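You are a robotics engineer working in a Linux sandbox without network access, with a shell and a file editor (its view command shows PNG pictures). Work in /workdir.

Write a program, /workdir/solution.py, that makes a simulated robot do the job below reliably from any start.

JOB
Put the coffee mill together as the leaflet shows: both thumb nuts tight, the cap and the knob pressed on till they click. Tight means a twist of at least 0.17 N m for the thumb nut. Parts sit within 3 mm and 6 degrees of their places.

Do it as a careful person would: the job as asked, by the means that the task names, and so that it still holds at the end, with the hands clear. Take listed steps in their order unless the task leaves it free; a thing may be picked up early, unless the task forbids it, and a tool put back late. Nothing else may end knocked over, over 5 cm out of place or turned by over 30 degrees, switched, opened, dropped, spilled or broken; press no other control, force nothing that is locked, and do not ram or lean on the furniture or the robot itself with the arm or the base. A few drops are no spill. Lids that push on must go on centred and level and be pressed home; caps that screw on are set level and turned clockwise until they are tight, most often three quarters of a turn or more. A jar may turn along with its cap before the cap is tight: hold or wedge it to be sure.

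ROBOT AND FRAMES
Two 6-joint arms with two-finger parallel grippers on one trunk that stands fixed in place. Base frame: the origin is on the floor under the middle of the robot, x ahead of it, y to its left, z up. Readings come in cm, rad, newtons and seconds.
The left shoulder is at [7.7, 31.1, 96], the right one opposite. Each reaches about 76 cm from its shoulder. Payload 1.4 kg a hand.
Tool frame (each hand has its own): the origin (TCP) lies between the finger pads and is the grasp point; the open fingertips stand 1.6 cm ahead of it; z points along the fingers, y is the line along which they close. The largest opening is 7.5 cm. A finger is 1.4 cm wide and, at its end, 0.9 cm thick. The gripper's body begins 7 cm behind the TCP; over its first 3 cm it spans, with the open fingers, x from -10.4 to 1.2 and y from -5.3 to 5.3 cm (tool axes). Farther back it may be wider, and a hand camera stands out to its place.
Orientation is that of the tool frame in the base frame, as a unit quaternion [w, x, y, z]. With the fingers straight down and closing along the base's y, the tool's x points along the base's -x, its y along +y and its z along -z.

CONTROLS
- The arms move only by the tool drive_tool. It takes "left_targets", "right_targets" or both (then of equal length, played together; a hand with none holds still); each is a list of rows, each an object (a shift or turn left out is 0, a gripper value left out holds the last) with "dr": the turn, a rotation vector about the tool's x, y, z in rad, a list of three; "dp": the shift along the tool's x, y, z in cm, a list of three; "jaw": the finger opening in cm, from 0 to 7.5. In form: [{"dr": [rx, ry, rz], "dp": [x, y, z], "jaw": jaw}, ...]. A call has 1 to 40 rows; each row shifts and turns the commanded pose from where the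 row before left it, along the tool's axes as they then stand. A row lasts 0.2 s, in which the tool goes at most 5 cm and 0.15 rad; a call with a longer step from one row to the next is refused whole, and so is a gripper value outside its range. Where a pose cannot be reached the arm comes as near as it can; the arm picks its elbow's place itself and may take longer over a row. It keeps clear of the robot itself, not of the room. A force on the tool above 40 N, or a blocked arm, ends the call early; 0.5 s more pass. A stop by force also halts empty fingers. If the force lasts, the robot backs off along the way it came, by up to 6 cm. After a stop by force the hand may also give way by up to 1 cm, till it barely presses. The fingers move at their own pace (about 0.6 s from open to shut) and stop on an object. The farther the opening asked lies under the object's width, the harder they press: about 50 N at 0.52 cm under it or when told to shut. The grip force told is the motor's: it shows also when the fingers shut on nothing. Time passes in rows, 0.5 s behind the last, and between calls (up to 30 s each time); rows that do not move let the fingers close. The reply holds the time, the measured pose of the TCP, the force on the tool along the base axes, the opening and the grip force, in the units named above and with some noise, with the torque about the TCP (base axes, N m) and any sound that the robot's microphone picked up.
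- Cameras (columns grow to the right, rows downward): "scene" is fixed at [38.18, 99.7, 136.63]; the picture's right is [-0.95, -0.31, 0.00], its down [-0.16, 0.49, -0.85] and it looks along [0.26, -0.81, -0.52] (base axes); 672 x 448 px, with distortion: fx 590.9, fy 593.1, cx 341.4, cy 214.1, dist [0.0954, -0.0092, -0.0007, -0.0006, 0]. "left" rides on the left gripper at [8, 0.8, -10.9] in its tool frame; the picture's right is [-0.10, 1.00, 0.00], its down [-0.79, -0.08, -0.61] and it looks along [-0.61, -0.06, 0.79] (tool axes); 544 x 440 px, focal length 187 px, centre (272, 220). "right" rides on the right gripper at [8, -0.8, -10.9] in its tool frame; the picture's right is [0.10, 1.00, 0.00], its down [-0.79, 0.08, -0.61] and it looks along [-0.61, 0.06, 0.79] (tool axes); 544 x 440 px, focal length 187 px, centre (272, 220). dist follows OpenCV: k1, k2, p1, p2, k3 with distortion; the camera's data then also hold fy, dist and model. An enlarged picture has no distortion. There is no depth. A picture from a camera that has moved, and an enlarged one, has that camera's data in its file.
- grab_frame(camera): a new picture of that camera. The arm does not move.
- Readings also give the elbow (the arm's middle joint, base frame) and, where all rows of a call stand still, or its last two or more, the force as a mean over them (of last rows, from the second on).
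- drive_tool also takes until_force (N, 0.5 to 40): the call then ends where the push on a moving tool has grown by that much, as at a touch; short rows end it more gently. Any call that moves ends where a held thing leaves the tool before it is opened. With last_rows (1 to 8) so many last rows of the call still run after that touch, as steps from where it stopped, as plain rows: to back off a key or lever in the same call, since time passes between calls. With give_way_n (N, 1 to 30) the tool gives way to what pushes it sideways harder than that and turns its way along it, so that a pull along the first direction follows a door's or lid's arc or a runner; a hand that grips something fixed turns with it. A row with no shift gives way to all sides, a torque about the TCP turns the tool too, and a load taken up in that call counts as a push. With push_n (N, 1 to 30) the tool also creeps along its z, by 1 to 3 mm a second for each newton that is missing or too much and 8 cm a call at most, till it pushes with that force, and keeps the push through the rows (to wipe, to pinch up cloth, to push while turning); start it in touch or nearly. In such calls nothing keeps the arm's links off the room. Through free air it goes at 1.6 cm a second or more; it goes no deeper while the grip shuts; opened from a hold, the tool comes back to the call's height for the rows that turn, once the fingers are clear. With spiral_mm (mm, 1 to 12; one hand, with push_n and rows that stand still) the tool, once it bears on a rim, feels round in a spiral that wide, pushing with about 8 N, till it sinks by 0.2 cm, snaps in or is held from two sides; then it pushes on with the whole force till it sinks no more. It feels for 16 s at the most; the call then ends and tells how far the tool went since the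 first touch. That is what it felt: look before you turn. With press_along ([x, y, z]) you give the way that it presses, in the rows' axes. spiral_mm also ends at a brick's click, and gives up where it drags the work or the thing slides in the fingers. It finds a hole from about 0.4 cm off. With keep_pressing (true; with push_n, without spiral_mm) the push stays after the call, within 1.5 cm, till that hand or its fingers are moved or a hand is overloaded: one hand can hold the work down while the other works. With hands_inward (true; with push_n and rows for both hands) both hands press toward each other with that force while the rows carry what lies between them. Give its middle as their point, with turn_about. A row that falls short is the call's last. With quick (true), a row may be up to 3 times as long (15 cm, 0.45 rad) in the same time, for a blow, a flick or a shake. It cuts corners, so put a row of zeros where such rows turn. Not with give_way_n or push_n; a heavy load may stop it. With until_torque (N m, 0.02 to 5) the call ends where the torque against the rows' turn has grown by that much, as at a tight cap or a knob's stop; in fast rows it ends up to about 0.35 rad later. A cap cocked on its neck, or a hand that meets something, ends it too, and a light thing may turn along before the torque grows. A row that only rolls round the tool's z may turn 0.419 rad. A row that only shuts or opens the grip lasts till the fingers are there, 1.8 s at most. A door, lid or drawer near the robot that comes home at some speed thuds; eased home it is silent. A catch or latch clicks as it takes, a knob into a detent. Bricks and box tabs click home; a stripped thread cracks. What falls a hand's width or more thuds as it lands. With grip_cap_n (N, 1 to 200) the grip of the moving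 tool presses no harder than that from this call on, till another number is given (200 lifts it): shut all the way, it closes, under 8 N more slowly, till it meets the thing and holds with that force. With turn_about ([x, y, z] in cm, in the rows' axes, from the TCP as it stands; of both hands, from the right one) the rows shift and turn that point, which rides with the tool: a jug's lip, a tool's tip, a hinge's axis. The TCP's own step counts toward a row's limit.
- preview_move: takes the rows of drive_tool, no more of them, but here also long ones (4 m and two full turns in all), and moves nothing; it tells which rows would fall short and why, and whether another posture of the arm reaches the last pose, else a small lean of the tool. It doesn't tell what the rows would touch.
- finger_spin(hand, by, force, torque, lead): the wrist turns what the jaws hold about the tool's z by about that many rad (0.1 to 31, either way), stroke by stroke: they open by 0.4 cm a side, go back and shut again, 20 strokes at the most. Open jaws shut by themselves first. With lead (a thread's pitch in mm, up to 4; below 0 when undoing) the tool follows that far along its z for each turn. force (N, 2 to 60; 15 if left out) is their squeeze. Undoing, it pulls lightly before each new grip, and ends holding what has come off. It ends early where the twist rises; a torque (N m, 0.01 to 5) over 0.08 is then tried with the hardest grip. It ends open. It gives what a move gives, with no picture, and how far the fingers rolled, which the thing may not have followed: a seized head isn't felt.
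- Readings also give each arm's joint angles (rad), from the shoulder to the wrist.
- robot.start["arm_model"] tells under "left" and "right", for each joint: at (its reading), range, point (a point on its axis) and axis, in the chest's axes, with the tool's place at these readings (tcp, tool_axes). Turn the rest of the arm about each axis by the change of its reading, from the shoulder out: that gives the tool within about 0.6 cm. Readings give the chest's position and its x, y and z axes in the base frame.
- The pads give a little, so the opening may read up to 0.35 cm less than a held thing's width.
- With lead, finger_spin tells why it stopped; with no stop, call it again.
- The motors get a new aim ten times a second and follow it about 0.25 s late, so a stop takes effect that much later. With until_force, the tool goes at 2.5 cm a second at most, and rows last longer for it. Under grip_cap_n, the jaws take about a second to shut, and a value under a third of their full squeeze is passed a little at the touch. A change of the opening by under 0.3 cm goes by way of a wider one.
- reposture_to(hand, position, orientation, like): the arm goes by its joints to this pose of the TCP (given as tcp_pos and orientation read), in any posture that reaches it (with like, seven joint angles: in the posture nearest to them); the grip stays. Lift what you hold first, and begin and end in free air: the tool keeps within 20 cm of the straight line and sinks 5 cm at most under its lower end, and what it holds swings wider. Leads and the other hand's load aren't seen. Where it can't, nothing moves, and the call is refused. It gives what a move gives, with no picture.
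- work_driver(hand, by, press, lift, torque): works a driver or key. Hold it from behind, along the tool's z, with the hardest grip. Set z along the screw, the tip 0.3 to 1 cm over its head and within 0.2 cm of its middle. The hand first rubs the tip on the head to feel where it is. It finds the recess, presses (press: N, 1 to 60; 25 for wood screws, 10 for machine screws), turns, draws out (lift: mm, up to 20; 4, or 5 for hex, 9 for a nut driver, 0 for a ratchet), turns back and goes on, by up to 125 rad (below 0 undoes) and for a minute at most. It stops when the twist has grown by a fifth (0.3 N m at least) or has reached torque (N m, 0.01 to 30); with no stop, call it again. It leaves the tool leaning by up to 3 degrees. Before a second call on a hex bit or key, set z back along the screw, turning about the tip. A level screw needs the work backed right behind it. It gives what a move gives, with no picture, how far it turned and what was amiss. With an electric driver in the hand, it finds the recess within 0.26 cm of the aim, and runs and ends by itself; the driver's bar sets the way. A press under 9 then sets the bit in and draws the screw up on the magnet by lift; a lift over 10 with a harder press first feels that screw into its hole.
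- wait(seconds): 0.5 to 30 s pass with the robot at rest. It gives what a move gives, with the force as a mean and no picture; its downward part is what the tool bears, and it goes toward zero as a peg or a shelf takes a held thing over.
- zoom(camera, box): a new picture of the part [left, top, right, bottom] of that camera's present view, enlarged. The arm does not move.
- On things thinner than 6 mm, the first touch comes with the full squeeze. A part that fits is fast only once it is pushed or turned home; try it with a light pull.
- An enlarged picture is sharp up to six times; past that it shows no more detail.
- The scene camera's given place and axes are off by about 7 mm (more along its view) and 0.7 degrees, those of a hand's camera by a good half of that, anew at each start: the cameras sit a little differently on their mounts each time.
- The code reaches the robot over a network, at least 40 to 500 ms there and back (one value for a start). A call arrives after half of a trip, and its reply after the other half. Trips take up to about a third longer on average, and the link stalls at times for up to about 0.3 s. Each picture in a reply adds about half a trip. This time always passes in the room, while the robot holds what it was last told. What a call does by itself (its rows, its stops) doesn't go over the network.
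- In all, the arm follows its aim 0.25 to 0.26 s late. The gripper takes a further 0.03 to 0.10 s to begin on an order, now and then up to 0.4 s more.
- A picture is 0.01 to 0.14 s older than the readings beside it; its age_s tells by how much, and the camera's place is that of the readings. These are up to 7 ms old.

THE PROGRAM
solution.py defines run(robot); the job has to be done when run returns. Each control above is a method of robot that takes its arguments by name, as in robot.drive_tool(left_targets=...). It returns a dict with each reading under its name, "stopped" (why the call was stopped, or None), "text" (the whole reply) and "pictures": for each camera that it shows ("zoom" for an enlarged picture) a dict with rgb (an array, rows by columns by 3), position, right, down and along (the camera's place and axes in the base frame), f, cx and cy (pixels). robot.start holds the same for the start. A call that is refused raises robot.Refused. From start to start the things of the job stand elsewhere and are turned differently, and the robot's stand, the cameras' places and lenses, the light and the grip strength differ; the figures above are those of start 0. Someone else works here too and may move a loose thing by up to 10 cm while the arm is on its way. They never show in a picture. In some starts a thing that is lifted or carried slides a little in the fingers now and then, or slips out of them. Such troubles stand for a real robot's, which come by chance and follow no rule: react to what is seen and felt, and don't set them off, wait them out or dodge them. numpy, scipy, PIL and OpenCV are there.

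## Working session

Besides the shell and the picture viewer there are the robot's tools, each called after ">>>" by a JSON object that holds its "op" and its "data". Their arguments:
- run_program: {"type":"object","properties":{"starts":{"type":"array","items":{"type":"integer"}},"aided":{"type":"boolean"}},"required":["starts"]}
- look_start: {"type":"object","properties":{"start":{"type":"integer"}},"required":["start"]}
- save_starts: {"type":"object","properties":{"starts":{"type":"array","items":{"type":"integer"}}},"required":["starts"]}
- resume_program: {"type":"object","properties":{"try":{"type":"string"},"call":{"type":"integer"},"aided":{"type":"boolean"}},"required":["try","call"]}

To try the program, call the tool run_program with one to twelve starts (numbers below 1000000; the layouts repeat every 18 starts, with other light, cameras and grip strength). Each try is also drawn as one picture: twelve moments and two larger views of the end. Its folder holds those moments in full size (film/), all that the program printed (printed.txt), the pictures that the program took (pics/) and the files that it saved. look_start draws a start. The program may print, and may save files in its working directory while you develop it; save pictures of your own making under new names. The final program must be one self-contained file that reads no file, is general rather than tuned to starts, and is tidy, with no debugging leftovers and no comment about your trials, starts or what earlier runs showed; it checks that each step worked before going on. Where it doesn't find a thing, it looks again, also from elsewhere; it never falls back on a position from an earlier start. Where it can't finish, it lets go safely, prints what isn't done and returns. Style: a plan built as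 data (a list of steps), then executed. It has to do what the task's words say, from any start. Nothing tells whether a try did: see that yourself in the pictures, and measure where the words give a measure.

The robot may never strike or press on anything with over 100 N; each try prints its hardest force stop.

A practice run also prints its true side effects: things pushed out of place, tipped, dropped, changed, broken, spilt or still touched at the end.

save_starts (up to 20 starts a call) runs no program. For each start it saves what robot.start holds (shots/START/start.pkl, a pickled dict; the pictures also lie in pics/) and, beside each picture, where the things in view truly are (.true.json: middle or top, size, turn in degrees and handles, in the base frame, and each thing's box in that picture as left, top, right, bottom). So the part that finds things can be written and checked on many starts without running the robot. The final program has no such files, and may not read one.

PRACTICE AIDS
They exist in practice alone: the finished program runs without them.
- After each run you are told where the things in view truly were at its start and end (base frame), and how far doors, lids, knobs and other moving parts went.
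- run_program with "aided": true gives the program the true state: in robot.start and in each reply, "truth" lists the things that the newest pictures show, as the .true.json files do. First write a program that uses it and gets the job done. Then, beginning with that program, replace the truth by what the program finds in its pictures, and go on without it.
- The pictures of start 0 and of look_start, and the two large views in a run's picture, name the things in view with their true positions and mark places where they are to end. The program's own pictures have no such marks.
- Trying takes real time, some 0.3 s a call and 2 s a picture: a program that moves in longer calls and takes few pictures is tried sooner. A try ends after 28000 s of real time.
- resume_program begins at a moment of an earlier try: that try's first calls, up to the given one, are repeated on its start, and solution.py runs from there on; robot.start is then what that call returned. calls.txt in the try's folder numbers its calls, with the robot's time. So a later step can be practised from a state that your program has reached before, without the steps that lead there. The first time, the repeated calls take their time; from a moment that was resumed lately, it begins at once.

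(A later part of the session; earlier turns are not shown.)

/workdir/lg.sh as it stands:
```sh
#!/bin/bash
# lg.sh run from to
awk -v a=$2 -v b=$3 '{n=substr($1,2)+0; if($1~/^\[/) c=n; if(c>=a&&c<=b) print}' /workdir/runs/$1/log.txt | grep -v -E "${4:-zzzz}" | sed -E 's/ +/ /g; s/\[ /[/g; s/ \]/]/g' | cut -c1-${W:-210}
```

>>> {"op": "run_program", "data": {"starts": [0,1,2,3,4,5,6,9,12,14]}}

```text
start 0: the program ran to its end; ended at 344 s after 135 calls; force stops 0; side effects: none; picture: runs/028_start0/film.png
truly, at the start (base frame, cm): coffee mill middle [51.6, 11.5, 79.6], turned -89.0 degrees; grounds cup middle [48.3, 44.3, 76.6], turned -88.0 degrees; mill spindle middle [67.1, 31.5, 81.4], turned -88.0 degrees; cone burr middle [57.6, 31.1, 76.3], turned -88.0 degrees; coil spring middle [59.3, 40.2, 75.7], turned -88.0 degrees; ring burr middle [47.6, 30.8, 76.0], turned -88.0 degrees; bean hopper middle [63.6, -16.3, 77.2], turned -91.0 degrees; hopper cover middle [53.7, -11.2, 75.5], turned -91.0 degrees; setting ring middle [43.5, -27.2, 75.1], turned -91.0 degrees; mill crank middle [43.6, -17.5, 76.8], turned -91.0 degrees; thumb nut middle [65.6, 46.9, 75.3], turned -88.0 degrees; thumb nut middle [65.8, 40.4, 75.3], turned -88.0 degrees; spindle cap middle [53.6, -18.7, 75.3], turned -91.0 degrees; crank knob middle [53.5, -25.7, 76.3], turned -91.0 degrees; duster middle [47.4, 62.4, 74.7]; burr tray middle [55.8, 38.1, 75.1], turned -88.0 degrees
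truly, at the end (base frame, cm): coffee mill middle [51.6, 11.5, 79.6], turned -89.0 degrees; grounds cup middle [48.3, 44.3, 76.6], turned -88.0 degrees; mill spindle middle [67.1, 31.5, 81.4], turned -88.0 degrees; cone burr middle [57.6, 31.1, 76.3], turned -88.0 degrees; coil spring middle [59.3, 40.2, 75.7], turned -88.0 degrees; ring burr middle [51.0, 37.0, 76.0], turned -106.0 degrees; bean hopper middle [63.6, -16.3, 77.2], turned -91.0 degrees; hopper cover middle [53.7, -11.2, 75.5], turned -91.0 degrees; setting ring middle [43.5, -27.2, 75.1], turned -91.0 degrees; mill crank middle [43.6, -17.5, 76.8], turned -91.0 degrees; thumb nut middle [65.6, 46.9, 75.3], turned -88.0 degrees; thumb nut middle [65.8, 40.4, 75.3], turned -88.0 degrees; spindle cap middle [53.6, -18.7, 75.3], turned -91.0 degrees; crank knob middle [43.3, 30.2, 76.3], turned 8.0 degrees; burr tray middle [55.9, 38.1, 75.1], turned -88.0 degrees; duster middle [47.4, 62.4, 74.7]
chosen [np.str_('ring burr'), np.str_('crank knob')]
ring burr found [51.8 36.7 74.6] lean 0
crank knob found [ 59.  -18.2  75.9] lean 90
crank knob found [ 39.3 -10.8  75.7] lean 79
crank knob found [44.  30.1 74.5] lean 0

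start 1: the program ran to its end; ended at 243 s after 112 calls; force stops 0; side effects: none; picture: runs/028_start1/film.png
truly, at the start (base frame, cm): coffee mill middle [54.9, 15.1, 79.6], turned -83.0 degrees; grounds cup middle [46.3, 46.3, 76.6], turned -88.0 degrees; mill spindle middle [65.2, 33.5, 81.4], turned -88.0 degrees; cone burr middle [55.7, 33.2, 76.3], turned -88.0 degrees; coil spring middle [57.3, 42.2, 75.7], turned -88.0 degrees; ring burr middle [45.7, 32.7, 76.0], turned -88.0 degrees; bean hopper middle [64.0, -13.4, 77.2], turned -84.0 degrees; hopper cover middle [53.5, -9.4, 75.5], turned -84.0 degrees; setting ring middle [45.2, -26.6, 75.1], turned -84.0 degrees; mill crank middle [44.2, -16.9, 76.8], turned -84.0 degrees; thumb nut middle [63.6, 49.0, 75.3], turned -88.0 degrees; thumb nut middle [63.8, 42.5, 75.3], turned -88.0 degrees; spindle cap middle [54.3, -16.9, 75.3], turned -84.0 degrees; crank knob middle [55.0, -23.9, 76.3], turned -84.0 degrees; duster middle [47.4, 62.4, 74.7]; burr tray middle [53.9, 40.1, 75.1], turned -88.0 degrees
truly, at the end (base frame, cm): coffee mill middle [54.9, 15.1, 79.6], turned -83.0 degrees; grounds cup middle [46.3, 46.3, 76.6], turned -88.0 degrees; mill spindle middle [53.5, 27.8, 75.4], turned -160.0 degrees; cone burr middle [55.7, 33.1, 76.3], turned -88.0 degrees; coil spring middle [41.5, -8.8, 75.7], turned -148.0 degrees; ring burr middle [45.7, 32.7, 76.0], turned -88.0 degrees; bean hopper middle [64.0, -13.4, 77.2], turned -84.0 degrees; hopper cover middle [53.5, -9.4, 75.5], turned -84.0 degrees; setting ring middle [45.2, -26.6, 75.1], turned -84.0 degrees; mill crank middle [44.2, -16.9, 76.8], turned -84.0 degrees; thumb nut middle [63.6, 49.0, 75.3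], turned -88.0 degrees; thumb nut middle [46.0, -8.4, 75.3], turned -134.0 degrees; spindle cap middle [54.3, -16.9, 75.3], turned -84.0 degrees; crank knob middle [55.0, -23.9, 76.3], turned -84.0 degrees; burr tray middle [53.9, 40.1, 75.1], turned -88.0 degrees; mill leaflet middle [85.6, 32.4, 87.3], turned -86.0 degrees
chosen [np.str_('coil spring'), np.str_('thumb nut'), 'spindle']
coil spring: Trouble('the left hand finds no free way')
thumb nut: Trouble('the left hand finds no free way')
spindle: Trouble('the left arm does not reach that far')

start 2: the program ran to its end; ended at 193 s after 89 calls; force stops 0; side effects: none; picture: runs/028_start2/film.png
truly, at the start (base frame, cm): coffee mill middle [51.9, 13.8, 79.6], turned -100.0 degrees; grounds cup middle [43.6, 45.3, 76.6], turned -91.0 degrees; mill spindle middle [61.6, 31.3, 81.4], turned -91.0 degrees; cone burr middle [52.1, 31.6, 76.3], turned -91.0 degrees; coil spring middle [54.3, 40.5, 75.7], turned -91.0 degrees; ring burr middle [42.1, 31.8, 76.0], turned -91.0 degrees; bean hopper middle [60.1, -15.5, 77.2], turned -90.0 degrees; hopper cover middle [50.1, -10.6, 75.5], turned -90.0 degrees; setting ring middle [40.1, -26.8, 75.1], turned -90.0 degrees; mill crank middle [40.1, -17.1, 76.8], turned -90.0 degrees; thumb nut middle [61.0, 46.9, 75.3], turned -91.0 degrees; thumb nut middle [60.8, 40.4, 75.3], turned -91.0 degrees; spindle cap middle [50.1, -18.1, 75.3], turned -90.0 degrees; crank knob middle [50.1, -25.1, 76.3], turned -90.0 degrees; duster middle [42.4, 62.4, 74.7]; burr tray middle [50.8, 38.6, 75.1], turned -91.0 degrees
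truly, at the end (base frame, cm): coffee mill middle [51.9, 13.8, 79.6], turned -100.0 degrees; grounds cup middle [43.6, 45.3, 76.6], turned -91.0 degrees; mill spindle middle [61.7, 31.0, 81.4], turned -91.0 degrees; cone burr middle [53.1, 33.8, 76.3], turned -90.0 degrees; coil spring middle [54.3, 40.5, 75.7], turned -91.0 degrees; ring burr middle [42.1, 31.8, 76.0], turned -91.0 degrees; bean hopper middle [60.1, -15.5, 77.2], turned -90.0 degrees; hopper cover middle [50.1, -10.6, 75.5], turned -90.0 degrees; setting ring middle [40.1, -26.8, 75.1], turned -90.0 degrees; mill crank middle [40.1, -17.1, 76.8], turned -90.0 degrees; thumb nut middle [61.0, 46.9, 75.3], turned -91.0 degrees; thumb nut middle [53.2, 44.4, 75.3], turned -133.0 degrees; spindle cap middle [50.1, -18.1, 75.3], turned -90.0 degrees; crank knob middle [50.1, -25.1, 76.3], turned -90.0 degrees; burr tray middle [50.8, 38.6, 75.1], turned -91.0 degrees; mill leaflet middle [84.1, 42.3, 87.3], turned -96.0 degrees
chosen [np.str_('thumb nut'), np.str_('cone burr'), 'spindle']
thumb nut found [53.2 44.4 74.5] lean 0
cone burr found [53.3 33.8 74.5] lean 0
spindle: Trouble('the spindle is not where it was')

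start 3: the program ran to its end; ended at 150 s after 68 calls; force stops 0; side effects: none; picture: runs/028_start3/film.png
truly, at the start (base frame, cm): coffee mill middle [53.0, 9.3, 79.6], turned -89.0 degrees; grounds cup middle [45.9, 43.7, 76.6], turned -85.0 degrees; mill spindle middle [65.4, 31.9, 81.4], turned -85.0 degrees; cone burr middle [55.9, 31.1, 76.3], turned -85.0 degrees; coil spring middle [57.1, 40.2, 75.7], turned -85.0 degrees; ring burr middle [46.0, 30.2, 76.0], turned -85.0 degrees; bean hopper middle [64.4, -13.8, 77.2], turned -87.0 degrees; hopper cover middle [54.2, -9.2, 75.5], turned -87.0 degrees; setting ring middle [44.9, -25.9, 75.1], turned -87.0 degrees; mill crank middle [44.5, -16.2, 76.8], turned -87.0 degrees; thumb nut middle [63.0, 47.3, 75.3], turned -85.0 degrees; thumb nut middle [63.6, 40.8, 75.3], turned -85.0 degrees; spindle cap middle [54.5, -16.7, 75.3], turned -87.0 degrees; crank knob middle [54.8, -23.7, 76.3], turned -87.0 degrees; crank tray middle [54.5, -16.2, 74.9], turned -87.0 degrees; duster middle [47.4, 62.4, 74.7]
truly, at the end (base frame, cm): coffee mill middle [53.0, 9.3, 79.6], turned -89.0 degrees; grounds cup middle [45.9, 43.7, 76.6], turned -85.0 degrees; mill spindle middle [65.1, 31.8, 81.4], turned -83.0 degrees; cone burr middle [54.1, 28.5, 76.3], turned -77.0 degrees; coil spring middle [56.8, 31.1, 75.7], turned -115.0 degrees; ring burr middle [46.0, 30.2, 76.0], turned -85.0 degrees; bean hopper middle [64.4, -13.8, 77.2], turned -87.0 degrees; hopper cover middle [54.2, -9.2, 75.5], turned -87.0 degrees; setting ring middle [44.9, -25.9, 75.1], turned -87.0 degrees; mill crank middle [44.5, -16.2, 76.8], turned -87.0 degrees; thumb nut middle [63.0, 47.3, 75.3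], turned -85.0 degrees; thumb nut middle [63.6, 40.8, 75.3], turned -85.0 degrees; spindle cap middle [54.5, -16.7, 75.3], turned -87.0 degrees; crank knob middle [54.8, -23.7, 76.3], turned -87.0 degrees; burr tray middle [53.8, 37.9, 75.1], turned -85.0 degrees; mill leaflet middle [85.5, 40.8, 87.3], turned -98.0 degrees
chosen [np.str_('cone burr'), np.str_('coil spring'), 'spindle']
cone burr found [54.  28.  74.5] lean 0
coil spring: Trouble('the left arm does not reach that far')
spindle: Trouble('the left camera does not make out the mill and the trays')

start 4: the program ran to its end; ended at 317 s after 125 calls; force stops 0; side effects: none; picture: runs/028_start4/film.png
truly, at the start (base frame, cm): coffee mill middle [52.1, 9.3, 79.6], turned -81.0 degrees; grounds cup middle [41.0, 43.4, 76.6], turned -85.0 degrees; mill spindle middle [60.6, 31.7, 81.4], turned -85.0 degrees; cone burr middle [51.1, 30.8, 76.3], turned -85.0 degrees; coil spring middle [52.3, 39.9, 75.7], turned -85.0 degrees; ring burr middle [41.1, 29.9, 76.0], turned -85.0 degrees; bean hopper middle [59.8, -13.0, 77.2], turned -87.0 degrees; hopper cover middle [49.6, -8.5, 75.5], turned -87.0 degrees; setting ring middle [40.5, -25.3, 75.1], turned -87.0 degrees; mill crank middle [40.0, -15.6, 76.8], turned -87.0 degrees; thumb nut middle [58.1, 47.0, 75.3], turned -85.0 degrees; thumb nut middle [58.7, 40.5, 75.3], turned -85.0 degrees; spindle cap middle [50.0, -16.0, 75.3], turned -87.0 degrees; crank knob middle [50.4, -23.0, 76.3], turned -87.0 degrees; duster middle [42.4, 62.4, 74.7]; burr tray middle [49.0, 37.6, 75.1], turned -85.0 degrees
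truly, at the end (base frame, cm): coffee mill middle [52.1, 9.3, 79.6], turned -81.0 degrees; grounds cup middle [41.0, 43.4, 76.6], turned -85.0 degrees; mill spindle middle [60.5, 31.7, 81.4], turned -85.0 degrees; cone burr middle [51.1, 30.8, 76.3], turned -85.0 degrees; coil spring middle [46.9, 34.8, 75.4], turned -61.0 degrees; ring burr middle [41.1, 29.9, 76.0], turned -85.0 degrees; bean hopper middle [59.8, -13.0, 77.2], turned -87.0 degrees; hopper cover middle [49.6, -8.5, 75.5], turned -87.0 degrees; setting ring middle [40.5, -25.3, 75.1], turned -87.0 degrees; mill crank middle [40.0, -15.6, 76.8], turned -87.0 degrees; thumb nut middle [58.1, 47.0, 75.3], turned -85.0 degrees; thumb nut middle [58.7, 40.5, 75.3], turned -85.0 degrees; spindle cap middle [36.5, -7.8, 75.4], turned -73.0 degrees; crank knob middle [50.4, -23.0, 76.3], turned -87.0 degrees; burr tray middle [49.0, 37.6, 75.1], turned -85.0 degrees; crank tray middle [50.0, -15.5, 74.9], turned -87.0 degrees
chosen [np.str_('spindle cap'), np.str_('coil spring')]
spindle cap found [ 54.9 -18.1  75.4] lean 90
spindle cap: Trouble('the spindle cap is nowhere to be seen')
coil spring: Trouble('the left arm does not reach that far')

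start 5: the program ran to its end; ended at 202 s after 84 calls; force stops 0; side effects: none; picture: runs/028_start5/film.png
truly, at the start (base frame, cm): coffee mill middle [52.2, 11.8, 79.6], turned -94.0 degrees; grounds cup middle [41.0, 41.9, 76.6], turned -90.0 degrees; mill spindle middle [59.3, 28.3, 81.4], turned -90.0 degrees; cone burr middle [49.8, 28.4, 76.3], turned -90.0 degrees; coil spring middle [51.8, 37.4, 75.7], turned -90.0 degrees; ring burr middle [39.8, 28.4, 76.0], turned -90.0 degrees; bean hopper middle [58.0, -12.1, 77.2], turned -88.0 degrees; hopper cover middle [47.8, -7.5, 75.5], turned -88.0 degrees; setting ring middle [38.5, -24.1, 75.1], turned -88.0 degrees; mill crank middle [38.1, -14.4, 76.8], turned -88.0 degrees; thumb nut middle [58.4, 43.8, 75.3], turned -90.0 degrees; thumb nut middle [58.3, 37.3, 75.3], turned -90.0 degrees; spindle cap middle [48.1, -15.0, 75.3], turned -88.0 degrees; crank knob middle [48.4, -22.0, 76.3], turned -88.0 degrees; crank tray middle [48.1, -14.5, 74.9], turned -88.0 degrees; duster middle [42.4, 62.4, 74.7]
truly, at the end (base frame, cm): coffee mill middle [52.2, 11.8, 79.6], turned -94.0 degrees; grounds cup middle [41.0, 41.9, 76.6], turned -90.0 degrees; mill spindle middle [59.3, 28.3, 81.4], turned -90.0 degrees; cone burr middle [49.8, 28.4, 76.3], turned -90.0 degrees; coil spring middle [51.8, 37.4, 75.7], turned -90.0 degrees; ring burr middle [39.8, 28.4, 76.0], turned -90.0 degrees; bean hopper middle [58.0, -12.1, 77.2], turned -88.0 degrees; hopper cover middle [47.8, -7.5, 75.5], turned -88.0 degrees; setting ring middle [38.5, -24.1, 75.1], turned -88.0 degrees; mill crank middle [38.1, -14.4, 76.8], turned -88.0 degrees; thumb nut middle [58.4, 43.8, 75.3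], turned -90.0 degrees; thumb nut middle [58.3, 37.3, 75.3], turned -90.0 degrees; spindle cap middle [50.7, -10.9, 75.4], turned 138.0 degrees; crank knob middle [48.4, -22.0, 76.3], turned -88.0 degrees; crank tray middle [48.1, -14.5, 74.9], turned -88.0 degrees; burr tray middle [48.3, 35.4, 75.1], turned -90.0 degrees
chosen [np.str_('coil spring'), np.str_('spindle cap')]
coil spring: Trouble('the coil spring is not where it was')
spindle cap found [ 51.6 -10.7  75.4] lean 90
no hand can stand the spindle cap up
spindle cap found [ 51.6 -10.7  75.4] lean 90
no hand can stand the spindle cap up
spindle cap found [ 51.6 -10.7  75.4] lean 90
no hand can stand the spindle cap up
spindle cap found [ 51.6 -10.7  75.4] lean 90
no hand can stand the spindle cap up
spindle cap found [ 51.6 -10.7  75.4] lean 90
no hand can stand the spindle cap up

start 6: the program ran to its end; ended at 157 s after 77 calls; force stops 0; side effects: none; picture: runs/028_start6/film.png
truly, at the start (base frame, cm): coffee mill middle [54.9, 4.8, 79.6], turned -117.0 degrees; grounds cup middle [46.3, 41.3, 76.6], turned -91.0 degrees; mill spindle middle [64.4, 27.6, 81.4], turned -91.0 degrees; cone burr middle [54.9, 27.7, 76.3], turned -91.0 degrees; coil spring middle [57.0, 36.7, 75.7], turned -91.0 degrees; ring burr middle [44.9, 27.8, 76.0], turned -91.0 degrees; bean hopper middle [64.4, -20.1, 77.2], turned -85.0 degrees; hopper cover middle [54.0, -16.0, 75.5], turned -85.0 degrees; setting ring middle [45.5, -33.1, 75.1], turned -85.0 degrees; mill crank middle [44.7, -23.4, 76.8], turned -85.0 degrees; thumb nut middle [63.6, 43.1, 75.3], turned -91.0 degrees; thumb nut middle [63.5, 36.6, 75.3], turned -91.0 degrees; spindle cap middle [54.7, -23.5, 75.3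], turned -85.0 degrees; crank knob middle [55.3, -30.5, 76.3], turned -85.0 degrees; duster middle [47.4, 57.4, 74.7]; burr tray middle [53.5, 34.7, 75.1], turned -91.0 degrees
truly, at the end (base frame, cm): coffee mill middle [54.9, 4.8, 79.6], turned -117.0 degrees; grounds cup middle [46.3, 41.3, 76.6], turned -91.0 degrees; mill spindle middle [64.4, 27.6, 81.4], turned -91.0 degrees; cone burr middle [54.9, 27.7, 76.3], turned -91.0 degrees; coil spring middle [57.0, 36.7, 75.7], turned -91.0 degrees; ring burr middle [41.4, 27.5, 76.0], turned -93.0 degrees; bean hopper middle [64.4, -20.1, 77.2], turned -85.0 degrees; hopper cover middle [54.0, -16.0, 75.5], turned -85.0 degrees; setting ring middle [45.5, -33.1, 75.1], turned -85.0 degrees; mill crank middle [44.7, -23.4, 76.8], turned -85.0 degrees; thumb nut middle [63.6, 43.1, 75.3], turned -91.0 degrees; thumb nut middle [63.5, 36.6, 75.3], turned -91.0 degrees; spindle cap middle [41.8, -15.0, 75.3], turned -99.0 degrees; crank knob middle [55.3, -30.5, 76.3], turned -85.0 degrees; burr tray middle [53.5, 34.7, 75.1], turned -91.0 degrees; crank tray middle [54.7, -23.0, 74.9], turned -85.0 degrees
chosen [np.str_('spindle cap'), np.str_('ring burr')]
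spindle cap: Trouble('the right hand finds no free way')
ring burr: Trouble('the left hand finds no free way')

start 9: the program ran to its end; ended at 118 s after 53 calls; force stops 0; side effects: none; picture: runs/028_start9/film.png
truly, at the start (base frame, cm): coffee mill middle [51.3, 11.3, 79.6], turned -83.0 degrees; grounds cup middle [43.2, 45.2, 76.6], turned -89.0 degrees; mill spindle middle [61.8, 32.0, 81.4], turned -89.0 degrees; cone burr middle [52.3, 31.9, 76.3], turned -89.0 degrees; coil spring middle [54.1, 40.9, 75.7], turned -89.0 degrees; ring burr middle [42.3, 31.7, 76.0], turned -89.0 degrees; bean hopper middle [60.9, -16.4, 77.2], turned -92.0 degrees; hopper cover middle [51.1, -11.0, 75.5], turned -92.0 degrees; setting ring middle [40.5, -26.8, 75.1], turned -92.0 degrees; mill crank middle [40.8, -17.1, 76.8], turned -92.0 degrees; thumb nut middle [60.5, 47.5, 75.3], turned -89.0 degrees; thumb nut middle [60.6, 41.0, 75.3], turned -89.0 degrees; spindle cap middle [50.8, -18.5, 75.3], turned -92.0 degrees; crank knob middle [50.5, -25.5, 76.3], turned -92.0 degrees; burr tray middle [50.6, 38.8, 75.1], turned -89.0 degrees; crank tray middle [50.8, -18.0, 74.9], turned -92.0 degrees
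truly, at the end (base frame, cm): coffee mill middle [51.3, 11.3, 79.6], turned -83.0 degrees; grounds cup middle [43.2, 45.2, 76.6], turned -89.0 degrees; mill spindle middle [61.8, 32.0, 81.4], turned -89.0 degrees; cone burr middle [52.3, 31.9, 76.3], turned -89.0 degrees; coil spring middle [54.1, 40.9, 75.7], turned -89.0 degrees; ring burr middle [42.3, 31.7, 76.0], turned -89.0 degrees; bean hopper middle [60.9, -16.4, 77.2], turned -92.0 degrees; hopper cover middle [51.2, -10.0, 75.5], turned -100.0 degrees; setting ring middle [40.5, -26.8, 75.1], turned -92.0 degrees; mill crank middle [40.8, -17.1, 76.8], turned -92.0 degrees; thumb nut middle [60.5, 47.5, 75.3], turned -89.0 degrees; thumb nut middle [60.6, 41.0, 75.3], turned -89.0 degrees; spindle cap middle [48.6, -16.4, 75.3], turned -94.0 degrees; crank knob middle [44.9, -12.4, 75.8], turned 65.0 degrees; crank tray middle [50.8, -18.0, 74.9], turned -92.0 degrees; burr tray middle [50.6, 38.8, 75.1], turned -89.0 degrees
chosen [np.str_('crank knob'), np.str_('spindle cap')]
crank knob: Trouble('the right arm does not reach that far')
spindle cap: Trouble('the fingers did not get hold of the spindle cap')

start 12: the program ran to its end; ended at 176 s after 78 calls; force stops 0; side effects: mill spindle is still touched; picture: runs/028_start12/film.png
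truly, at the start (base frame, cm): coffee mill middle [51.2, 16.5, 79.6], turned -72.0 degrees; grounds cup middle [43.6, 50.3, 76.6], turned -91.0 degrees; mill spindle middle [61.8, 36.5, 81.4], turned -91.0 degrees; cone burr middle [52.3, 36.7, 76.3], turned -91.0 degrees; coil spring middle [54.4, 45.6, 75.7], turned -91.0 degrees; ring burr middle [42.3, 36.8, 76.0], turned -91.0 degrees; bean hopper middle [62.1, -11.1, 77.2], turned -95.0 degrees; hopper cover middle [52.6, -5.3, 75.5], turned -95.0 degrees; setting ring middle [41.2, -20.6, 75.1], turned -95.0 degrees; mill crank middle [42.1, -10.9, 76.8], turned -95.0 degrees; thumb nut middle [61.0, 52.0, 75.3], turned -91.0 degrees; thumb nut middle [60.9, 45.5, 75.3], turned -91.0 degrees; spindle cap middle [51.9, -12.8, 75.3], turned -95.0 degrees; crank knob middle [51.3, -19.7, 76.3], turned -95.0 degrees; duster middle [42.4, 67.4, 74.7]; burr tray middle [50.9, 43.7, 75.1], turned -91.0 degrees
truly, at the end (base frame, cm): coffee mill middle [51.2, 16.5, 79.6], turned -72.0 degrees; grounds cup middle [43.6, 50.3, 76.6], turned -91.0 degrees; mill spindle middle [61.9, 36.6, 83.9], turned -89.0 degrees; cone burr middle [52.3, 36.7, 76.3], turned -91.0 degrees; coil spring middle [54.4, 45.6, 75.7], turned -91.0 degrees; ring burr middle [42.3, 36.8, 76.0], turned -91.0 degrees; bean hopper middle [62.1, -11.1, 77.2], turned -95.0 degrees; hopper cover middle [52.6, -5.3, 75.5], turned -95.0 degrees; setting ring middle [41.2, -20.6, 75.1], turned -95.0 degrees; mill crank middle [42.1, -10.9, 76.8], turned -95.0 degrees; thumb nut middle [41.0, -2.7, 75.3], turned -108.0 degrees; thumb nut middle [60.9, 45.5, 75.3], turned -91.0 degrees; spindle cap middle [51.9, -12.8, 75.3], turned -95.0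 degrees; crank knob middle [57.5, -21.1, 76.3], turned -90.0 degrees; crank tray middle [52.0, -12.3, 74.9], turned -95.0 degrees; burr tray middle [50.9, 43.7, 75.1], turned -91.0 degrees
chosen [np.str_('crank knob'), np.str_('thumb nut'), 'spindle']
crank knob: Trouble('the crank knob is not where it was')
thumb nut: Trouble('the left hand finds no free way')
spindle: Trouble('the left hand finds no free way')

start 14: the program ran to its end; ended at 125 s after 59 calls; force stops 0; side effects: none; picture: runs/028_start14/film.png
truly, at the start (base frame, cm): coffee mill middle [52.6, 8.5, 79.6], turned -91.0 degrees; grounds cup middle [47.4, 41.7, 76.6], turned -94.0 degrees; mill spindle middle [64.8, 27.0, 81.4], turned -94.0 degrees; cone burr middle [55.4, 27.6, 76.3], turned -94.0 degrees; coil spring middle [58.0, 36.4, 75.7], turned -94.0 degrees; ring burr middle [45.4, 28.3, 76.0], turned -94.0 degrees; bean hopper middle [66.7, -22.3, 77.2], turned -106.0 degrees; hopper cover middle [58.5, -14.7, 75.5], turned -106.0 degrees; setting ring middle [44.3, -27.4, 75.1], turned -106.0 degrees; mill crank middle [47.1, -18.1, 76.8], turned -106.0 degrees; thumb nut middle [64.9, 42.5, 75.3], turned -94.0 degrees; thumb nut middle [64.4, 36.0, 75.3], turned -94.0 degrees; spindle cap middle [56.4, -21.9, 75.3], turned -106.0 degrees; crank knob middle [54.4, -28.6, 76.3], turned -106.0 degrees; duster middle [47.4, 57.4, 74.7]; burr tray middle [54.3, 34.7, 75.1], turned -94.0 degrees
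truly, at the end (base frame, cm): coffee mill middle [52.6, 8.5, 79.6], turned -91.0 degrees; grounds cup middle [47.4, 41.7, 76.6], turned -94.0 degrees; mill spindle middle [64.8, 27.0, 81.4], turned -94.0 degrees; cone burr middle [55.4, 27.6, 76.3], turned -94.0 degrees; coil spring middle [58.0, 36.4, 75.7], turned -94.0 degrees; ring burr middle [52.6, 32.4, 76.0], turned -97.0 degrees; bean hopper middle [66.7, -22.3, 77.2], turned -106.0 degrees; hopper cover middle [58.5, -14.7, 75.5], turned -106.0 degrees; setting ring middle [44.3, -27.4, 75.1], turned -106.0 degrees; mill crank middle [47.1, -18.1, 76.8], turned -106.0 degrees; thumb nut middle [64.9, 42.5, 75.3], turned -94.0 degrees; thumb nut middle [64.4, 36.0, 75.3], turned -94.0 degrees; spindle cap middle [47.3, -9.6, 75.3], turned -90.0 degrees; crank knob middle [54.4, -28.6, 76.3], turned -106.0 degrees; burr tray middle [54.3, 34.7, 75.1], turned -94.0 degrees; crank tray middle [56.5, -21.4, 74.9], turned -106.0 degrees
chosen [np.str_('spindle cap'), np.str_('ring burr')]
spindle cap: Trouble('the right hand finds no free way')
ring burr: Trouble('the ring burr is not where it was')
```

```bash
cd /workdir; for s in 12 5 14 2 9; do echo "== $s"; W=190 ./lg.sh 028_start$s 30 200 "play|learn|resync|^ |settle" | head -40; done
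```

```text
== 12
[34 27s] examine grounds cup 0.73 [42.62 50.15 74.57] -93.2 hue [0.32 -0.74]
[34 27s] find grounds cup [42.62 50.15 74.57] cpu 10.5
[34 27s] find hopper None cpu 6.4
[34 27s] find crank None cpu 8.6
[36 27s] examine spindle 0.68 [63.38 35.38 74.53] 2.3 hue [0.03 -0.14]
[36 27s] find spindle [63.38 35.38 74.53] cpu 0.7
[38 27s] examine ring burr 0.76 [43.75 36.47 74.67] 86.5 hue [-0.01 -0.09]
[38 27s] find ring burr [43.75 36.47 74.67] cpu 4.5
[38 27s] find hopper cover None cpu 0.6
[40 27s] examine cone burr 0.79 [53.97 35.89 74.49] -1.0 hue [0.07 -0.23]
[40 27s] find cone burr [53.97 35.89 74.49] cpu 0.6
[40 27s] find setting ring None cpu 0.5
[40 27s] find crank knob None cpu 0.4
[42 27s] examine thumb nut 0.72 [63.27 50.91 74.52] -0.0 hue [0.15 -0.71]
[42 27s] find thumb nut [63.27 50.91 74.52] cpu 0.5
[44 27s] examine thumb nut 0.72 [62.91 44.39 74.52] 0.0 hue [0.16 -0.74]
[44 27s] find thumb nut [62.91 44.39 74.52] cpu 0.4
[46 27s] examine coil spring 0.5 [56.4 44.97 74.51] -0.0 hue [0.03 -0.12]
[48 27s] examine coil spring 0.61 [63.21 35.18 74.51] -0.0 hue [-0.12 0.01]
[48 27s] find coil spring [63.21 35.18 74.51] cpu 0.6
[48 27s] find spindle cap None cpu 0.4
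[54 27s] examine hopper 0.83 [61.71 -12.49 74.46] 82.8 hue [0.56 -0.59]
[54 27s] find hopper [61.71 -12.49 74.46] cpu 6.0
[56 27s] examine crank 0.76 [41.97 -8.1 75.57] -97.0 hue [0.02 -0.11]
[56 27s] find crank [41.97 -8.1 75.57] cpu 10.2
[58 27s] examine hopper cover 0.75 [52.36 -6.33 74.52] -0.0 hue [0.03 -0.12]
[58 27s] find hopper cover [52.36 -6.33 74.52] cpu 1.0
[58 27s] find setting ring None cpu 0.6
[60 27s] examine crank knob 0.82 [50.58 -20.72 74.44] 0.0 hue [0.8 -0.09]
[60 27s] find crank knob [50.58 -20.72 74.44] cpu 0.7
[62 27s] examine spindle cap 0.83 [51.45 -13.77 74.46] 0.0 hue [0.12 -0.77]
[62 27s] find spindle cap [51.45 -13.77 74.46] cpu 0.8
[62 27s] route left [[42.0, 33.0, 100.0]] cpu 0.5
[68 91s] find setting ring None cpu 0.7
[68 91s] route right [[40.0, -24.0, 100.0]] cpu 0.6
[76 95s] examine setting ring 0.75 [40.45 -21.01 74.45] 0.0 hue [-0.49 -0.65]
[76 95s] find setting ring [40.45 -21.01 74.45] cpu 0.8
[76 95s] PRINT chosen [np.str_('crank knob'), np.str_('thumb nut'), 'spindle']
[76 95s] pick crank knob right score 1.21 tilt 50 heads [15. 15.]
[76 95s] route right [[46.0, -22.0, 82.0]] cpu 0.6
== 5
[34 24s] examine grounds cup 0.66 [37.54 41.61 74.58] -89.6 hue [0.38 -0.8]
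[34 24s] find grounds cup [37.54 41.61 74.58] cpu 10.6
[34 24s] find hopper None cpu 6.0
[34 24s] find crank None cpu 8.1
[36 24s] examine spindle 0.66 [59.21 28.19 74.51] 0.4 hue [0.06 -0.15]
[36 24s] find spindle [59.21 28.19 74.51] cpu 0.8
[38 24s] examine ring burr 0.74 [39.56 28.05 74.57] 0.7 hue [0.01 -0.08]
[38 24s] find ring burr [39.56 28.05 74.57] cpu 4.1
[38 24s] find hopper cover None cpu 0.8
[40 24s] examine cone burr 0.75 [49.71 28.1 74.44] 0.8 hue [0.1 -0.23]
[40 24s] find cone burr [49.71 28.1 74.44] cpu 0.9
[40 24s] find setting ring None cpu 0.5
[40 24s] find crank knob None cpu 0.6
[42 24s] examine thumb nut 0.75 [57.96 43.71 74.51] -0.0 hue [0.17 -0.8]
[42 24s] find thumb nut [57.96 43.71 74.51] cpu 0.7
[44 24s] examine thumb nut 0.68 [58.03 37.19 74.52] 0.0 hue [0.19 -0.8]
[44 24s] find thumb nut [58.03 37.19 74.52] cpu 0.7
[46 24s] examine coil spring 0.56 [58.93 28.31 74.5] 0.0 hue [-0.09 0.01]
[46 24s] find coil spring [58.93 28.31 74.5] cpu 0.8
[46 24s] find spindle cap None cpu 0.6
[52 24s] examine hopper 0.84 [58.35 -12.44 74.51] 93.1 hue [0.56 -0.61]
[52 24s] find hopper [58.35 -12.44 74.51] cpu 8.1
[54 24s] examine crank 0.77 [38.12 -11.63 75.61] -86.4 hue [0.03 -0.12]
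[54 24s] find crank [38.12 -11.63 75.61] cpu 10.0
[56 24s] examine hopper cover 0.77 [48.03 -8.02 74.56] 0.0 hue [0.04 -0.13]
[56 24s] find hopper cover [48.03 -8.02 74.56] cpu 0.9
[58 24s] examine setting ring 0.74 [38.93 -24.78 74.56] 0.0 hue [-0.56 -0.86]
[58 24s] find setting ring [38.93 -24.78 74.56] cpu 0.6
[60 24s] examine crank knob 0.82 [48.88 -22.52 74.47] 0.0 hue [0.84 -0.09]
[60 24s] find crank knob [48.88 -22.52 74.47] cpu 0.6
[62 24s] examine spindle cap 0.83 [48.5 -15.51 74.46] 0.0 hue [0.1 -0.74]
[62 24s] find spindle cap [48.5 -15.51 74.46] cpu 0.7
[62 24s] PRINT chosen [np.str_('coil spring'), np.str_('spindle cap')]
[62 24s] pick coil spring left score -0.35 tilt 45 heads [-30. -30.]
[62 24s] route left [[55.0, 30.0, 81.0]] cpu 0.5
[68 96s] examine coil spring 0.35 [58.45 28.55 74.52] -30.0 hue [-0.04 -0.03]
[70 96s] examine coil spring 0.45 [59.7 28.01 73.89] -30.0 hue [0. -0.05]
[72 96s] examine coil spring 0.37 [57.38 29.33 75.15] -30.0 hue [-0.03 -0.03]
[74 96s] examine coil spring 0.52 [60.64 27.48 73.34] -30.0 hue [-0.02 -0.04]
[76 96s] examine coil spring 0.27 [57.34 29.36 75.6] -30.0 hue [-0.02 -0.05]
== 14
[34 24s] examine grounds cup 0.75 [45.06 42.41 74.63] -94.1 hue [0.29 -0.68]
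[34 24s] find grounds cup [45.06 42.41 74.63] cpu 10.7
[34 24s] find hopper None cpu 5.3
[34 24s] find crank None cpu 8.7
[36 24s] examine spindle 0.65 [65.72 27.29 74.47] -5.0 hue [-0. -0.09]
[36 24s] find spindle [65.72 27.29 74.47] cpu 0.9
[38 24s] examine ring burr 0.73 [46.07 28.7 74.62] 86.4 hue [-0.06 -0.02]
[38 24s] find ring burr [46.07 28.7 74.62] cpu 4.4
[38 24s] find hopper cover None cpu 0.6
[40 24s] examine cone burr 0.78 [56.27 27.95 74.47] -2.8 hue [0.05 -0.18]
[40 24s] find cone burr [56.27 27.95 74.47] cpu 0.7
[40 24s] find setting ring None cpu 0.5
[40 24s] find crank knob None cpu 0.4
[42 24s] examine thumb nut 0.77 [65.74 42.88 74.53] 0.0 hue [0.13 -0.65]
[42 24s] find thumb nut [65.74 42.88 74.53] cpu 0.6
[44 24s] examine thumb nut 0.73 [65.3 36.37 74.53] 0.0 hue [0.13 -0.66]
[44 24s] find thumb nut [65.3 36.37 74.53] cpu 0.6
[46 24s] examine coil spring 0.7 [58.85 36.85 74.5] -0.0 hue [0. -0.07]
[46 24s] find coil spring [58.85 36.85 74.5] cpu 0.7
[46 24s] find spindle cap None cpu 0.6
[52 24s] examine hopper 0.81 [67.27 -22.06 74.52] 73.8 hue [0.53 -0.58]
[52 24s] find hopper [67.27 -22.06 74.52] cpu 6.8
[54 24s] examine crank 0.73 [48.46 -14.53 75.63] -105.7 hue [0.01 -0.11]
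[54 24s] find crank [48.46 -14.53 75.63] cpu 10.7
[56 24s] examine hopper cover 0.71 [59.05 -14.4 74.54] -0.0 hue [0.02 -0.12]
[56 24s] find hopper cover [59.05 -14.4 74.54] cpu 0.9
[58 24s] examine setting ring 0.76 [44.94 -27.19 74.53] 0.0 hue [-0.63 -0.91]
[58 24s] find setting ring [44.94 -27.19 74.53] cpu 0.7
[60 24s] examine crank knob 0.83 [55.04 -28.37 74.5] -0.0 hue [0.88 -0.09]
[60 24s] find crank knob [55.04 -28.37 74.5] cpu 0.8
[62 24s] examine spindle cap 0.83 [57.02 -21.62 74.46] 0.0 hue [0.11 -0.81]
[62 24s] find spindle cap [57.02 -21.62 74.46] cpu 0.9
[62 24s] PRINT chosen [np.str_('spindle cap'), np.str_('ring burr')]
[62 24s] pick spindle cap right score -0.20 tilt 50 heads [0. 0.]
[62 24s] route right [[52.0, -22.0, 81.0]] cpu 0.6
[68 91s] examine spindle cap 0.78 [56.91 -21.71 74.43] 0.0 hue [0.22 -0.84]
[78 97s] inspect 0.8040342892660794 inhand [0.2 0.01 0.06 -0.94 -0.03 -0.54]
[78 97s] Traceback (most recent call last):
<run_path>.Trouble: the right hand finds no free way

== 2
[34 26s] examine grounds cup 0.73 [40.62 45.33 74.56] -91.4 hue [0.36 -0.72]
[34 26s] find grounds cup [40.62 45.33 74.56] cpu 10.4
[34 26s] find hopper None cpu 6.2
[34 26s] find crank None cpu 8.7
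[36 26s] examine spindle 0.68 [61.74 31.22 74.55] -2.4 hue [0.04 -0.11]
[36 26s] find spindle [61.74 31.22 74.55] cpu 0.8
[38 26s] examine ring burr 0.75 [42.2 31.74 74.58] -1.3 hue [-0. -0.04]
[38 26s] find ring burr [42.2 31.74 74.58] cpu 4.4
[38 26s] find hopper cover None cpu 0.7
[40 26s] examine cone burr 0.75 [52.37 31.46 74.46] -1.3 hue [0.1 -0.2]
[40 26s] find cone burr [52.37 31.46 74.46] cpu 0.7
[40 26s] find setting ring None cpu 0.5
[40 26s] find crank knob None cpu 0.5
[42 26s] examine thumb nut 0.74 [60.99 40.25 74.51] -0.0 hue [0.17 -0.68]
[42 26s] find thumb nut [60.99 40.25 74.51] cpu 0.6
[44 26s] examine thumb nut 0.73 [61.17 46.76 74.49] 0.0 hue [0.16 -0.75]
[44 26s] find thumb nut [61.17 46.76 74.49] cpu 0.5
[46 26s] examine coil spring 0.61 [61.58 31.32 74.5] 0.0 hue [-0.1 0.04]
[46 26s] find coil spring [61.58 31.32 74.5] cpu 0.7
[46 26s] find spindle cap None cpu 0.7
[52 26s] examine hopper 0.83 [60.31 -15.89 74.48] 90.2 hue [0.56 -0.57]
[52 26s] find hopper [60.31 -15.89 74.48] cpu 6.4
[54 26s] examine crank 0.78 [40.11 -14.08 75.67] -89.8 hue [0.01 -0.1]
[54 26s] find crank [40.11 -14.08 75.67] cpu 9.8
[56 26s] examine hopper cover 0.77 [50.25 -10.97 74.54] -0.0 hue [0.01 -0.1]
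[56 26s] find hopper cover [50.25 -10.97 74.54] cpu 1.0
[56 26s] find setting ring None cpu 0.7
[58 26s] examine crank knob 0.81 [50.36 -25.5 74.44] -0.0 hue [0.9 -0.07]
[58 26s] find crank knob [50.36 -25.5 74.44] cpu 0.8
[60 26s] examine spindle cap 0.83 [50.32 -18.48 74.45] 0.0 hue [0.1 -0.77]
[60 26s] find spindle cap [50.32 -18.48 74.45] cpu 0.7
[60 26s] route left [[38.0, 28.0, 100.0]] cpu 0.5
[66 90s] find setting ring None cpu 0.7
[66 90s] route right [[38.0, -28.0, 99.0]] cpu 0.5
[72 94s] find setting ring None cpu 0.6
[72 94s] route left [[34.0, 42.0, 100.0]] cpu 0.4
[78 98s] find setting ring None cpu 0.7
[78 98s] route right [[35.0, -15.0, 99.0]] cpu 0.5
[86 103s] examine setting ring 0.74 [40.32 -27.27 74.48] 0.0 hue [-0.66 -0.94]
[86 103s] find setting ring [40.32 -27.27 74.48] cpu 0.6
== 9
[34 22s] examine grounds cup 0.76 [41.31 45.17 74.55] -90.0 hue [0.37 -0.76]
[34 22s] find grounds cup [41.31 45.17 74.55] cpu 10.8
[34 22s] find hopper None cpu 6.5
[34 22s] find crank None cpu 8.4
[36 22s] examine spindle 0.69 [62.75 31.57 74.54] -1.1 hue [0.05 -0.12]
[36 22s] find spindle [62.75 31.57 74.54] cpu 0.8
[38 22s] examine ring burr 0.78 [43.19 31.6 74.59] 0.1 hue [0.01 -0.07]
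[38 22s] find ring burr [43.19 31.6 74.59] cpu 4.7
[38 22s] find hopper cover None cpu 0.7
[40 22s] examine cone burr 0.78 [53.39 31.57 74.44] 0.2 hue [0.1 -0.21]
[40 22s] find cone burr [53.39 31.57 74.44] cpu 0.8
[40 22s] find setting ring None cpu 0.6
[40 22s] find crank knob None cpu 0.5
[42 22s] examine thumb nut 0.74 [61.74 40.56 74.52] -0.0 hue [0.18 -0.77]
[42 22s] find thumb nut [61.74 40.56 74.52] cpu 0.7
[44 22s] examine thumb nut 0.75 [61.74 47.06 74.52] -0.0 hue [0.17 -0.73]
[44 22s] find thumb nut [61.74 47.06 74.52] cpu 0.8
[46 22s] examine coil spring 0.75 [55.25 40.58 74.52] 0.0 hue [0.05 -0.1]
[46 22s] find coil spring [55.25 40.58 74.52] cpu 0.8
[46 22s] find spindle cap None cpu 0.6
[52 22s] examine hopper 0.83 [60.97 -16.99 74.48] 86.7 hue [0.61 -0.62]
[52 22s] find hopper [60.97 -16.99 74.48] cpu 8.4
[54 22s] examine crank 0.76 [40.9 -13.96 75.65] -93.3 hue [0.08 -0.14]
[54 22s] find crank [40.9 -13.96 75.65] cpu 9.6
[56 22s] examine hopper cover 0.74 [51.21 -11.45 74.53] 0.0 hue [0.09 -0.15]
[56 22s] find hopper cover [51.21 -11.45 74.53] cpu 0.6
[58 22s] examine setting ring 0.74 [40.27 -27.07 74.58] -0.0 hue [-0.5 -0.96]
[58 22s] find setting ring [40.27 -27.07 74.58] cpu 0.6
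[60 22s] examine crank knob 0.82 [50.42 -25.96 74.46] 0.0 hue [0.91 -0.11]
[60 22s] find crank knob [50.42 -25.96 74.46] cpu 0.7
[62 22s] examine spindle cap 0.83 [50.83 -18.95 74.45] -0.0 hue [0.17 -0.86]
[62 22s] find spindle cap [50.83 -18.95 74.45] cpu 0.8
[62 22s] PRINT chosen [np.str_('crank knob'), np.str_('spindle cap')]
[62 22s] pick crank knob right score 1.21 tilt 50 heads [0. 0.]
[62 22s] route right [[46.0, -26.0, 82.0]] cpu 0.6
[68 89s] examine crank knob 0.82 [50.37 -25.89 74.47] 0.0 hue [0.95 -0.18]
[78 95s] inspect 0.842624273154684 inhand [0.04 -0. 0. 0.29 -0.18 1.37]
[78 95s] route right [[46.0, -17.0, 84.0]] cpu 0.5
[80 100s] DROP crank knob [46.39 -16.67 74.5] 60.79091069982712
[82 101s] Traceback (most recent call last):
```

```bash
cd /workdir && for s in 0 4; do echo "== $s"; W=190 ./lg.sh 028_start$s 63 200 "play|learn|resync|None" | cut -c1-170 | head -70; done; ls runs/028_start4/ov runs/028_start0/ov | tr '\n' ' '
```

```text
== 0
[64 30s] examine spindle cap 0.18 [60.94 30.43 74.52] -0.0 hue [0.11 -0.2]
[70 30s] examine hopper 0.84 [63.11 -17.27 74.46] 87.8 hue [0.67 -0.64]
[70 30s] find hopper [63.11 -17.27 74.46] cpu 5.8
[72 30s] examine crank 0.77 [43.04 -14.57 75.6] -91.6 hue [0.14 -0.17]
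[72 30s] find crank [43.04 -14.57 75.6] cpu 9.0
[74 30s] examine hopper cover 0.76 [53.28 -11.92 74.52] 0.0 hue [0.15 -0.17]
[74 30s] find hopper cover [53.28 -11.92 74.52] cpu 0.9
[76 30s] examine setting ring 0.71 [42.64 -27.74 74.56] -0.0 hue [-0.47 -1.01]
[76 30s] find setting ring [42.64 -27.74 74.56] cpu 0.7
[78 30s] examine crank knob 0.83 [52.75 -26.45 74.46] -0.0 hue [0.97 -0.15]
[78 30s] find crank knob [52.75 -26.45 74.46] cpu 0.7
[80 30s] examine spindle cap 0.83 [53.04 -19.44 74.45] 0.0 hue [0.23 -0.85]
[80 30s] find spindle cap [53.04 -19.44 74.45] cpu 0.7
[80 30s] route left [[45.0, 29.0, 100.0]] cpu 0.4
[88 100s] examine ring burr 0.73 [48.26 30.56 74.55] -0.9 hue [0.03 -0.08]
[88 100s] find ring burr [48.26 30.56 74.55] cpu 5.1
[90 100s] examine cone burr 0.79 [58.35 30.66 74.43] 0.9 hue [0.12 -0.23]
[90 100s] find cone burr [58.35 30.66 74.43] cpu 1.0
[92 100s] examine thumb nut 0.71 [66.54 46.16 74.51] 0.0 hue [0.18 -0.73]
[92 100s] find thumb nut [66.54 46.16 74.51] cpu 0.8
[94 100s] examine thumb nut 0.68 [66.6 39.67 74.51] -0.0 hue [0.21 -0.81]
[94 100s] find thumb nut [66.6 39.67 74.51] cpu 0.8
[96 100s] examine coil spring 0.71 [60.19 39.7 74.5] 0.0 hue [0.07 -0.12]
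[96 100s] find coil spring [60.19 39.7 74.5] cpu 0.7
[96 100s] PRINT chosen [np.str_('ring burr'), np.str_('crank knob')]
[96 100s] pick ring burr left score 1.22 tilt 50 heads [-0.93 -0.93]
[96 100s] route left [[44.0, 31.0, 82.0]] cpu 0.5
[102 116s] examine ring burr 0.79 [48.29 30.53 74.64] 0.3 hue [0.07 -0.11]
[108 121s] settle 0.3 0 [-0.01 0.03 -0.02 -0.25 -0.22 0.29]
[114 124s] inspect 0.791669896425786 inhand [-0. -0. -0.16 -0.3 -0.18 0.35]
[114 124s] route left [[54.0, 36.0, 84.0]] cpu 0.5
[116 129s] DROP ring burr [53.8 36.08 74.5] 40.06409769288108
[120 131s] route left [[42.0, 35.0, 100.0]] cpu 0.5
[128 134s] examine ring burr 0.79 [51.81 36.69 74.6] 72.2 hue [0.03 -0.08]
[128 134s] find ring burr [51.81 36.69 74.6] cpu 31.1
[128 134s] PRINT ring burr found [51.8 36.7 74.6] lean 0
[128 134s] pick crank knob right score 1.21 tilt 50 heads [-0. -0.]
[128 134s] route right [[48.0, -26.0, 82.0]] cpu 0.6
[134 172s] examine crank knob 0.83 [52.61 -26.4 74.44] -0.0 hue [1.04 -0.2]
[138 176s] settle 0.2 0 [0.01 0. -0.03 0.08 -0.19 -0.03]
[144 178s] inspect 0.8412759409321021 inhand [0.29 0. 0.1 -2.11 -0.33 0.25]
[144 178s] route right [[49.0, -17.0, 84.0]] cpu 0.7
[146 184s] DROP crank knob [48.58 -17.25 74.5] 48.012568547693455
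[154 186s] route right [[38.0, -22.0, 99.0]] cpu 0.4
[164 198s] examine crank knob 0.79 [59.01 -18.19 75.91] 174.2 hue [1.24 -0.42]
[164 198s] find crank knob [59.01 -18.19 75.91] cpu 8.1
[164 198s] PRINT crank knob found [59. -18.2 75.9] lean 90
[164 198s] STATE crank knob 164
[164 198s] pick crank knob right score -1.50 tilt 45 heads [-5.35 -48.13]
[164 198s] route right [[53.0, -18.0, 82.0]] cpu 0.6
[170 240s] examine crank knob 0.75 [59.01 -18.26 75.87] -7.2 hue [0.96 -0.31]
[176 244s] settle 0.6 2 [-0.05 -0.07 -0.07 -0.17 0.67 -0.15]
[182 247s] inspect 0.8183420025793559 inhand [0.78 -0.01 0.62 -57.29 0.07 -1.33]
[182 247s] route right [[41.0, -10.0, 90.0], [41.0, -10.0, 81.0]] cpu 0.9
[188 254s] inspect 0.7944250140120919 inhand [0.88 0.01 -0.45 -23.59 -1.18 0.15]
[192 258s] settle 0.2 0 [-0.09 -0.05 0.02 -0.07 -0.01 0.]
== 4
[68 97s] examine spindle cap 0.86 [51.34 -15.93 74.44] 15.0 hue [0.2 -0.84]
[74 103s] settle 1.0 2 [0.11 -0.04 0.13 0.41 -0.6 0.01]
[80 106s] inspect 0.7840712101561871 inhand [0.35 0. 0.14 -1.55 0.42 0.31]
[80 106s] route right [[56.0, -20.0, 84.0]] cpu 0.7
[82 111s] DROP spindle cap [56.06 -19.62 74.5] 37.71605545581839
[90 114s] route right [[36.0, -19.0, 100.0]] cpu 0.5
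[98 123s] examine spindle cap 0.59 [54.36 -18.23 74.51] -0.0 hue [0.12 -0.77]
[100 123s] examine spindle cap 0.73 [54.88 -18.11 75.36] -165.6 hue [0.12 -0.74]
[102 123s] examine spindle cap 0.68 [54.22 -18.25 76.04] -133.6 hue [0.12 -0.77]
[102 123s] find spindle cap [54.88 -18.11 75.36] cpu 5.0
[102 123s] PRINT spindle cap found [54.9 -18.1 75.4] lean 90
[102 123s] STATE spindle cap 102
[102 123s] pick spindle cap right score -3.24 tilt 65 heads [14.25 34.71]
[102 123s] route right [[52.0, -19.0, 82.0]] cpu 0.6
[110 164s] examine spindle cap 0.82 [54.81 -18.09 75.36] 14.3 hue [0.27 -0.96]
[116 170s] settle 0.6 2 [-0.09 -0.04 -0.08 -0.32 0.48 0.1]
[122 173s] inspect 0.8175667338022797 inhand [0.7 -0. 0.42 -57.29 0.14 -0.03]
[122 173s] route right [[39.0, -7.0, 84.0], [39.0, -7.0, 80.0]] cpu 0.7
[128 178s] inspect 0.7898573511847083 inhand [0.82 -0.01 -0.04 -47.31 0.28 -0.32]
[130 183s] settle 0.3 0 [0.13 0.04 0.04 0.3 -0.31 0.23]
[148 191s] route right [[36.0, -19.0, 100.0]] cpu 0.5
[156 200s] examine spindle cap 0.5 [37.2 -7.29 75.36] -55.0 hue [0.1 -0.63]
[158 200s] examine spindle cap 0.37 [38.18 -8.08 75.41] -158.5 hue [0.1 -0.36]
[158 200s] route left [[37.0, 29.0, 100.0]] cpu 0.4
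[164 208s] route right [[39.0, -25.0, 100.0]] cpu 0.5
[170 216s] route left [[35.0, 41.0, 100.0]] cpu 0.3
[176 224s] route right [[36.0, -12.0, 100.0]] cpu 0.3
[182 232s] route left [[29.0, 22.0, 100.0]] cpu 0.5
[190 241s] route right [[30.0, -8.0, 100.0]] cpu 0.5
[198 250s] examine spindle cap 0.5 [37.21 -7.22 75.39] -59.1 hue [0.23 -0.73]
[198 250s] route left [[32.0, 42.0, 100.0]] cpu 0.5
runs/028_start0/ov: 0036_examine_grounds_cup.jpg 0038_examine_crank.jpg 0040_examine_crank.jpg 0042_examine_spindle.jpg 0044_examine_ring_burr.jpg 0046_examine_ring_burr.jpg 0048_examine_ring_burr.jpg 0050_examine_cone_burr.jpg 0052_examine_thumb_nut.jpg 0054_examine_thumb_nut.jpg 0056_examine_thumb_nut.jpg 0058_examine_thumb_nut.jpg 0060_examine_coil_spring.jpg 0062_examine_coil_spring.jpg 0064_examine_spindle_cap.jpg 0070_examine_hopper.jpg 0072_examine_crank.jpg 0074_examine_hopper_cover.jpg 0076_examine_setting_ring.jpg 0078_examine_crank_knob.jpg 0080_examine_spindle_cap.jpg 0088_examine_ring_burr.jpg 0090_examine_cone_burr.jpg 0092_examine_thumb_nut.jpg 0094_examine_thumb_nut.jpg 0096_examine_coil_spring.jpg 0102_examine_ring_burr.jpg 0114_inspect.jpg 0128_examine_ring_burr.jpg 0134_examine_crank_knob.jpg 0144_inspect.jpg 0164_examine_crank_knob.jpg 0170_examine_crank_knob.jpg 0182_inspect.jpg 0188_inspect.jpg 0216_examine_crank_knob.jpg 0222_examine_crank_knob.jpg 0234_inspect.jpg 0242_inspect.jpg 0270_examine_crank_knob.jpg  runs/028_start4/ov: 0034_examine_grounds_cup.jpg 0036_examine_spindle.jpg 0038_examine_ring_burr.jpg 0040_examine_cone_burr.jpg 0042_examine_thumb_nut.jpg 0044_examine_thumb_nut.jpg 0046_examine_coil_spring.jpg 0052_examine_hopper.jpg 0054_examine_crank.jpg 0056_examine_hopper_cover.jpg 0058_examine_setting_ring.jpg 0060_examine_crank_knob.jpg 0062_examine_spindle_cap.jpg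 0068_examine_spindle_cap.jpg 0080_inspect.jpg 0098_examine_spindle_cap.jpg 0100_examine_spindle_cap.jpg 0102_examine_spindle_cap.jpg 0110_examine_spindle_cap.jpg 0122_inspect.jpg 0128_inspect.jpg 0156_examine_spindle_cap.jpg 0158_examine_spindle_cap.jpg 0198_examine_spindle_cap.jpg 0220_examine_spindle_cap.jpg 0222_examine_spindle_cap.jpg 0234_examine_coil_spring.jpg 0246_inspect.jpg 
```

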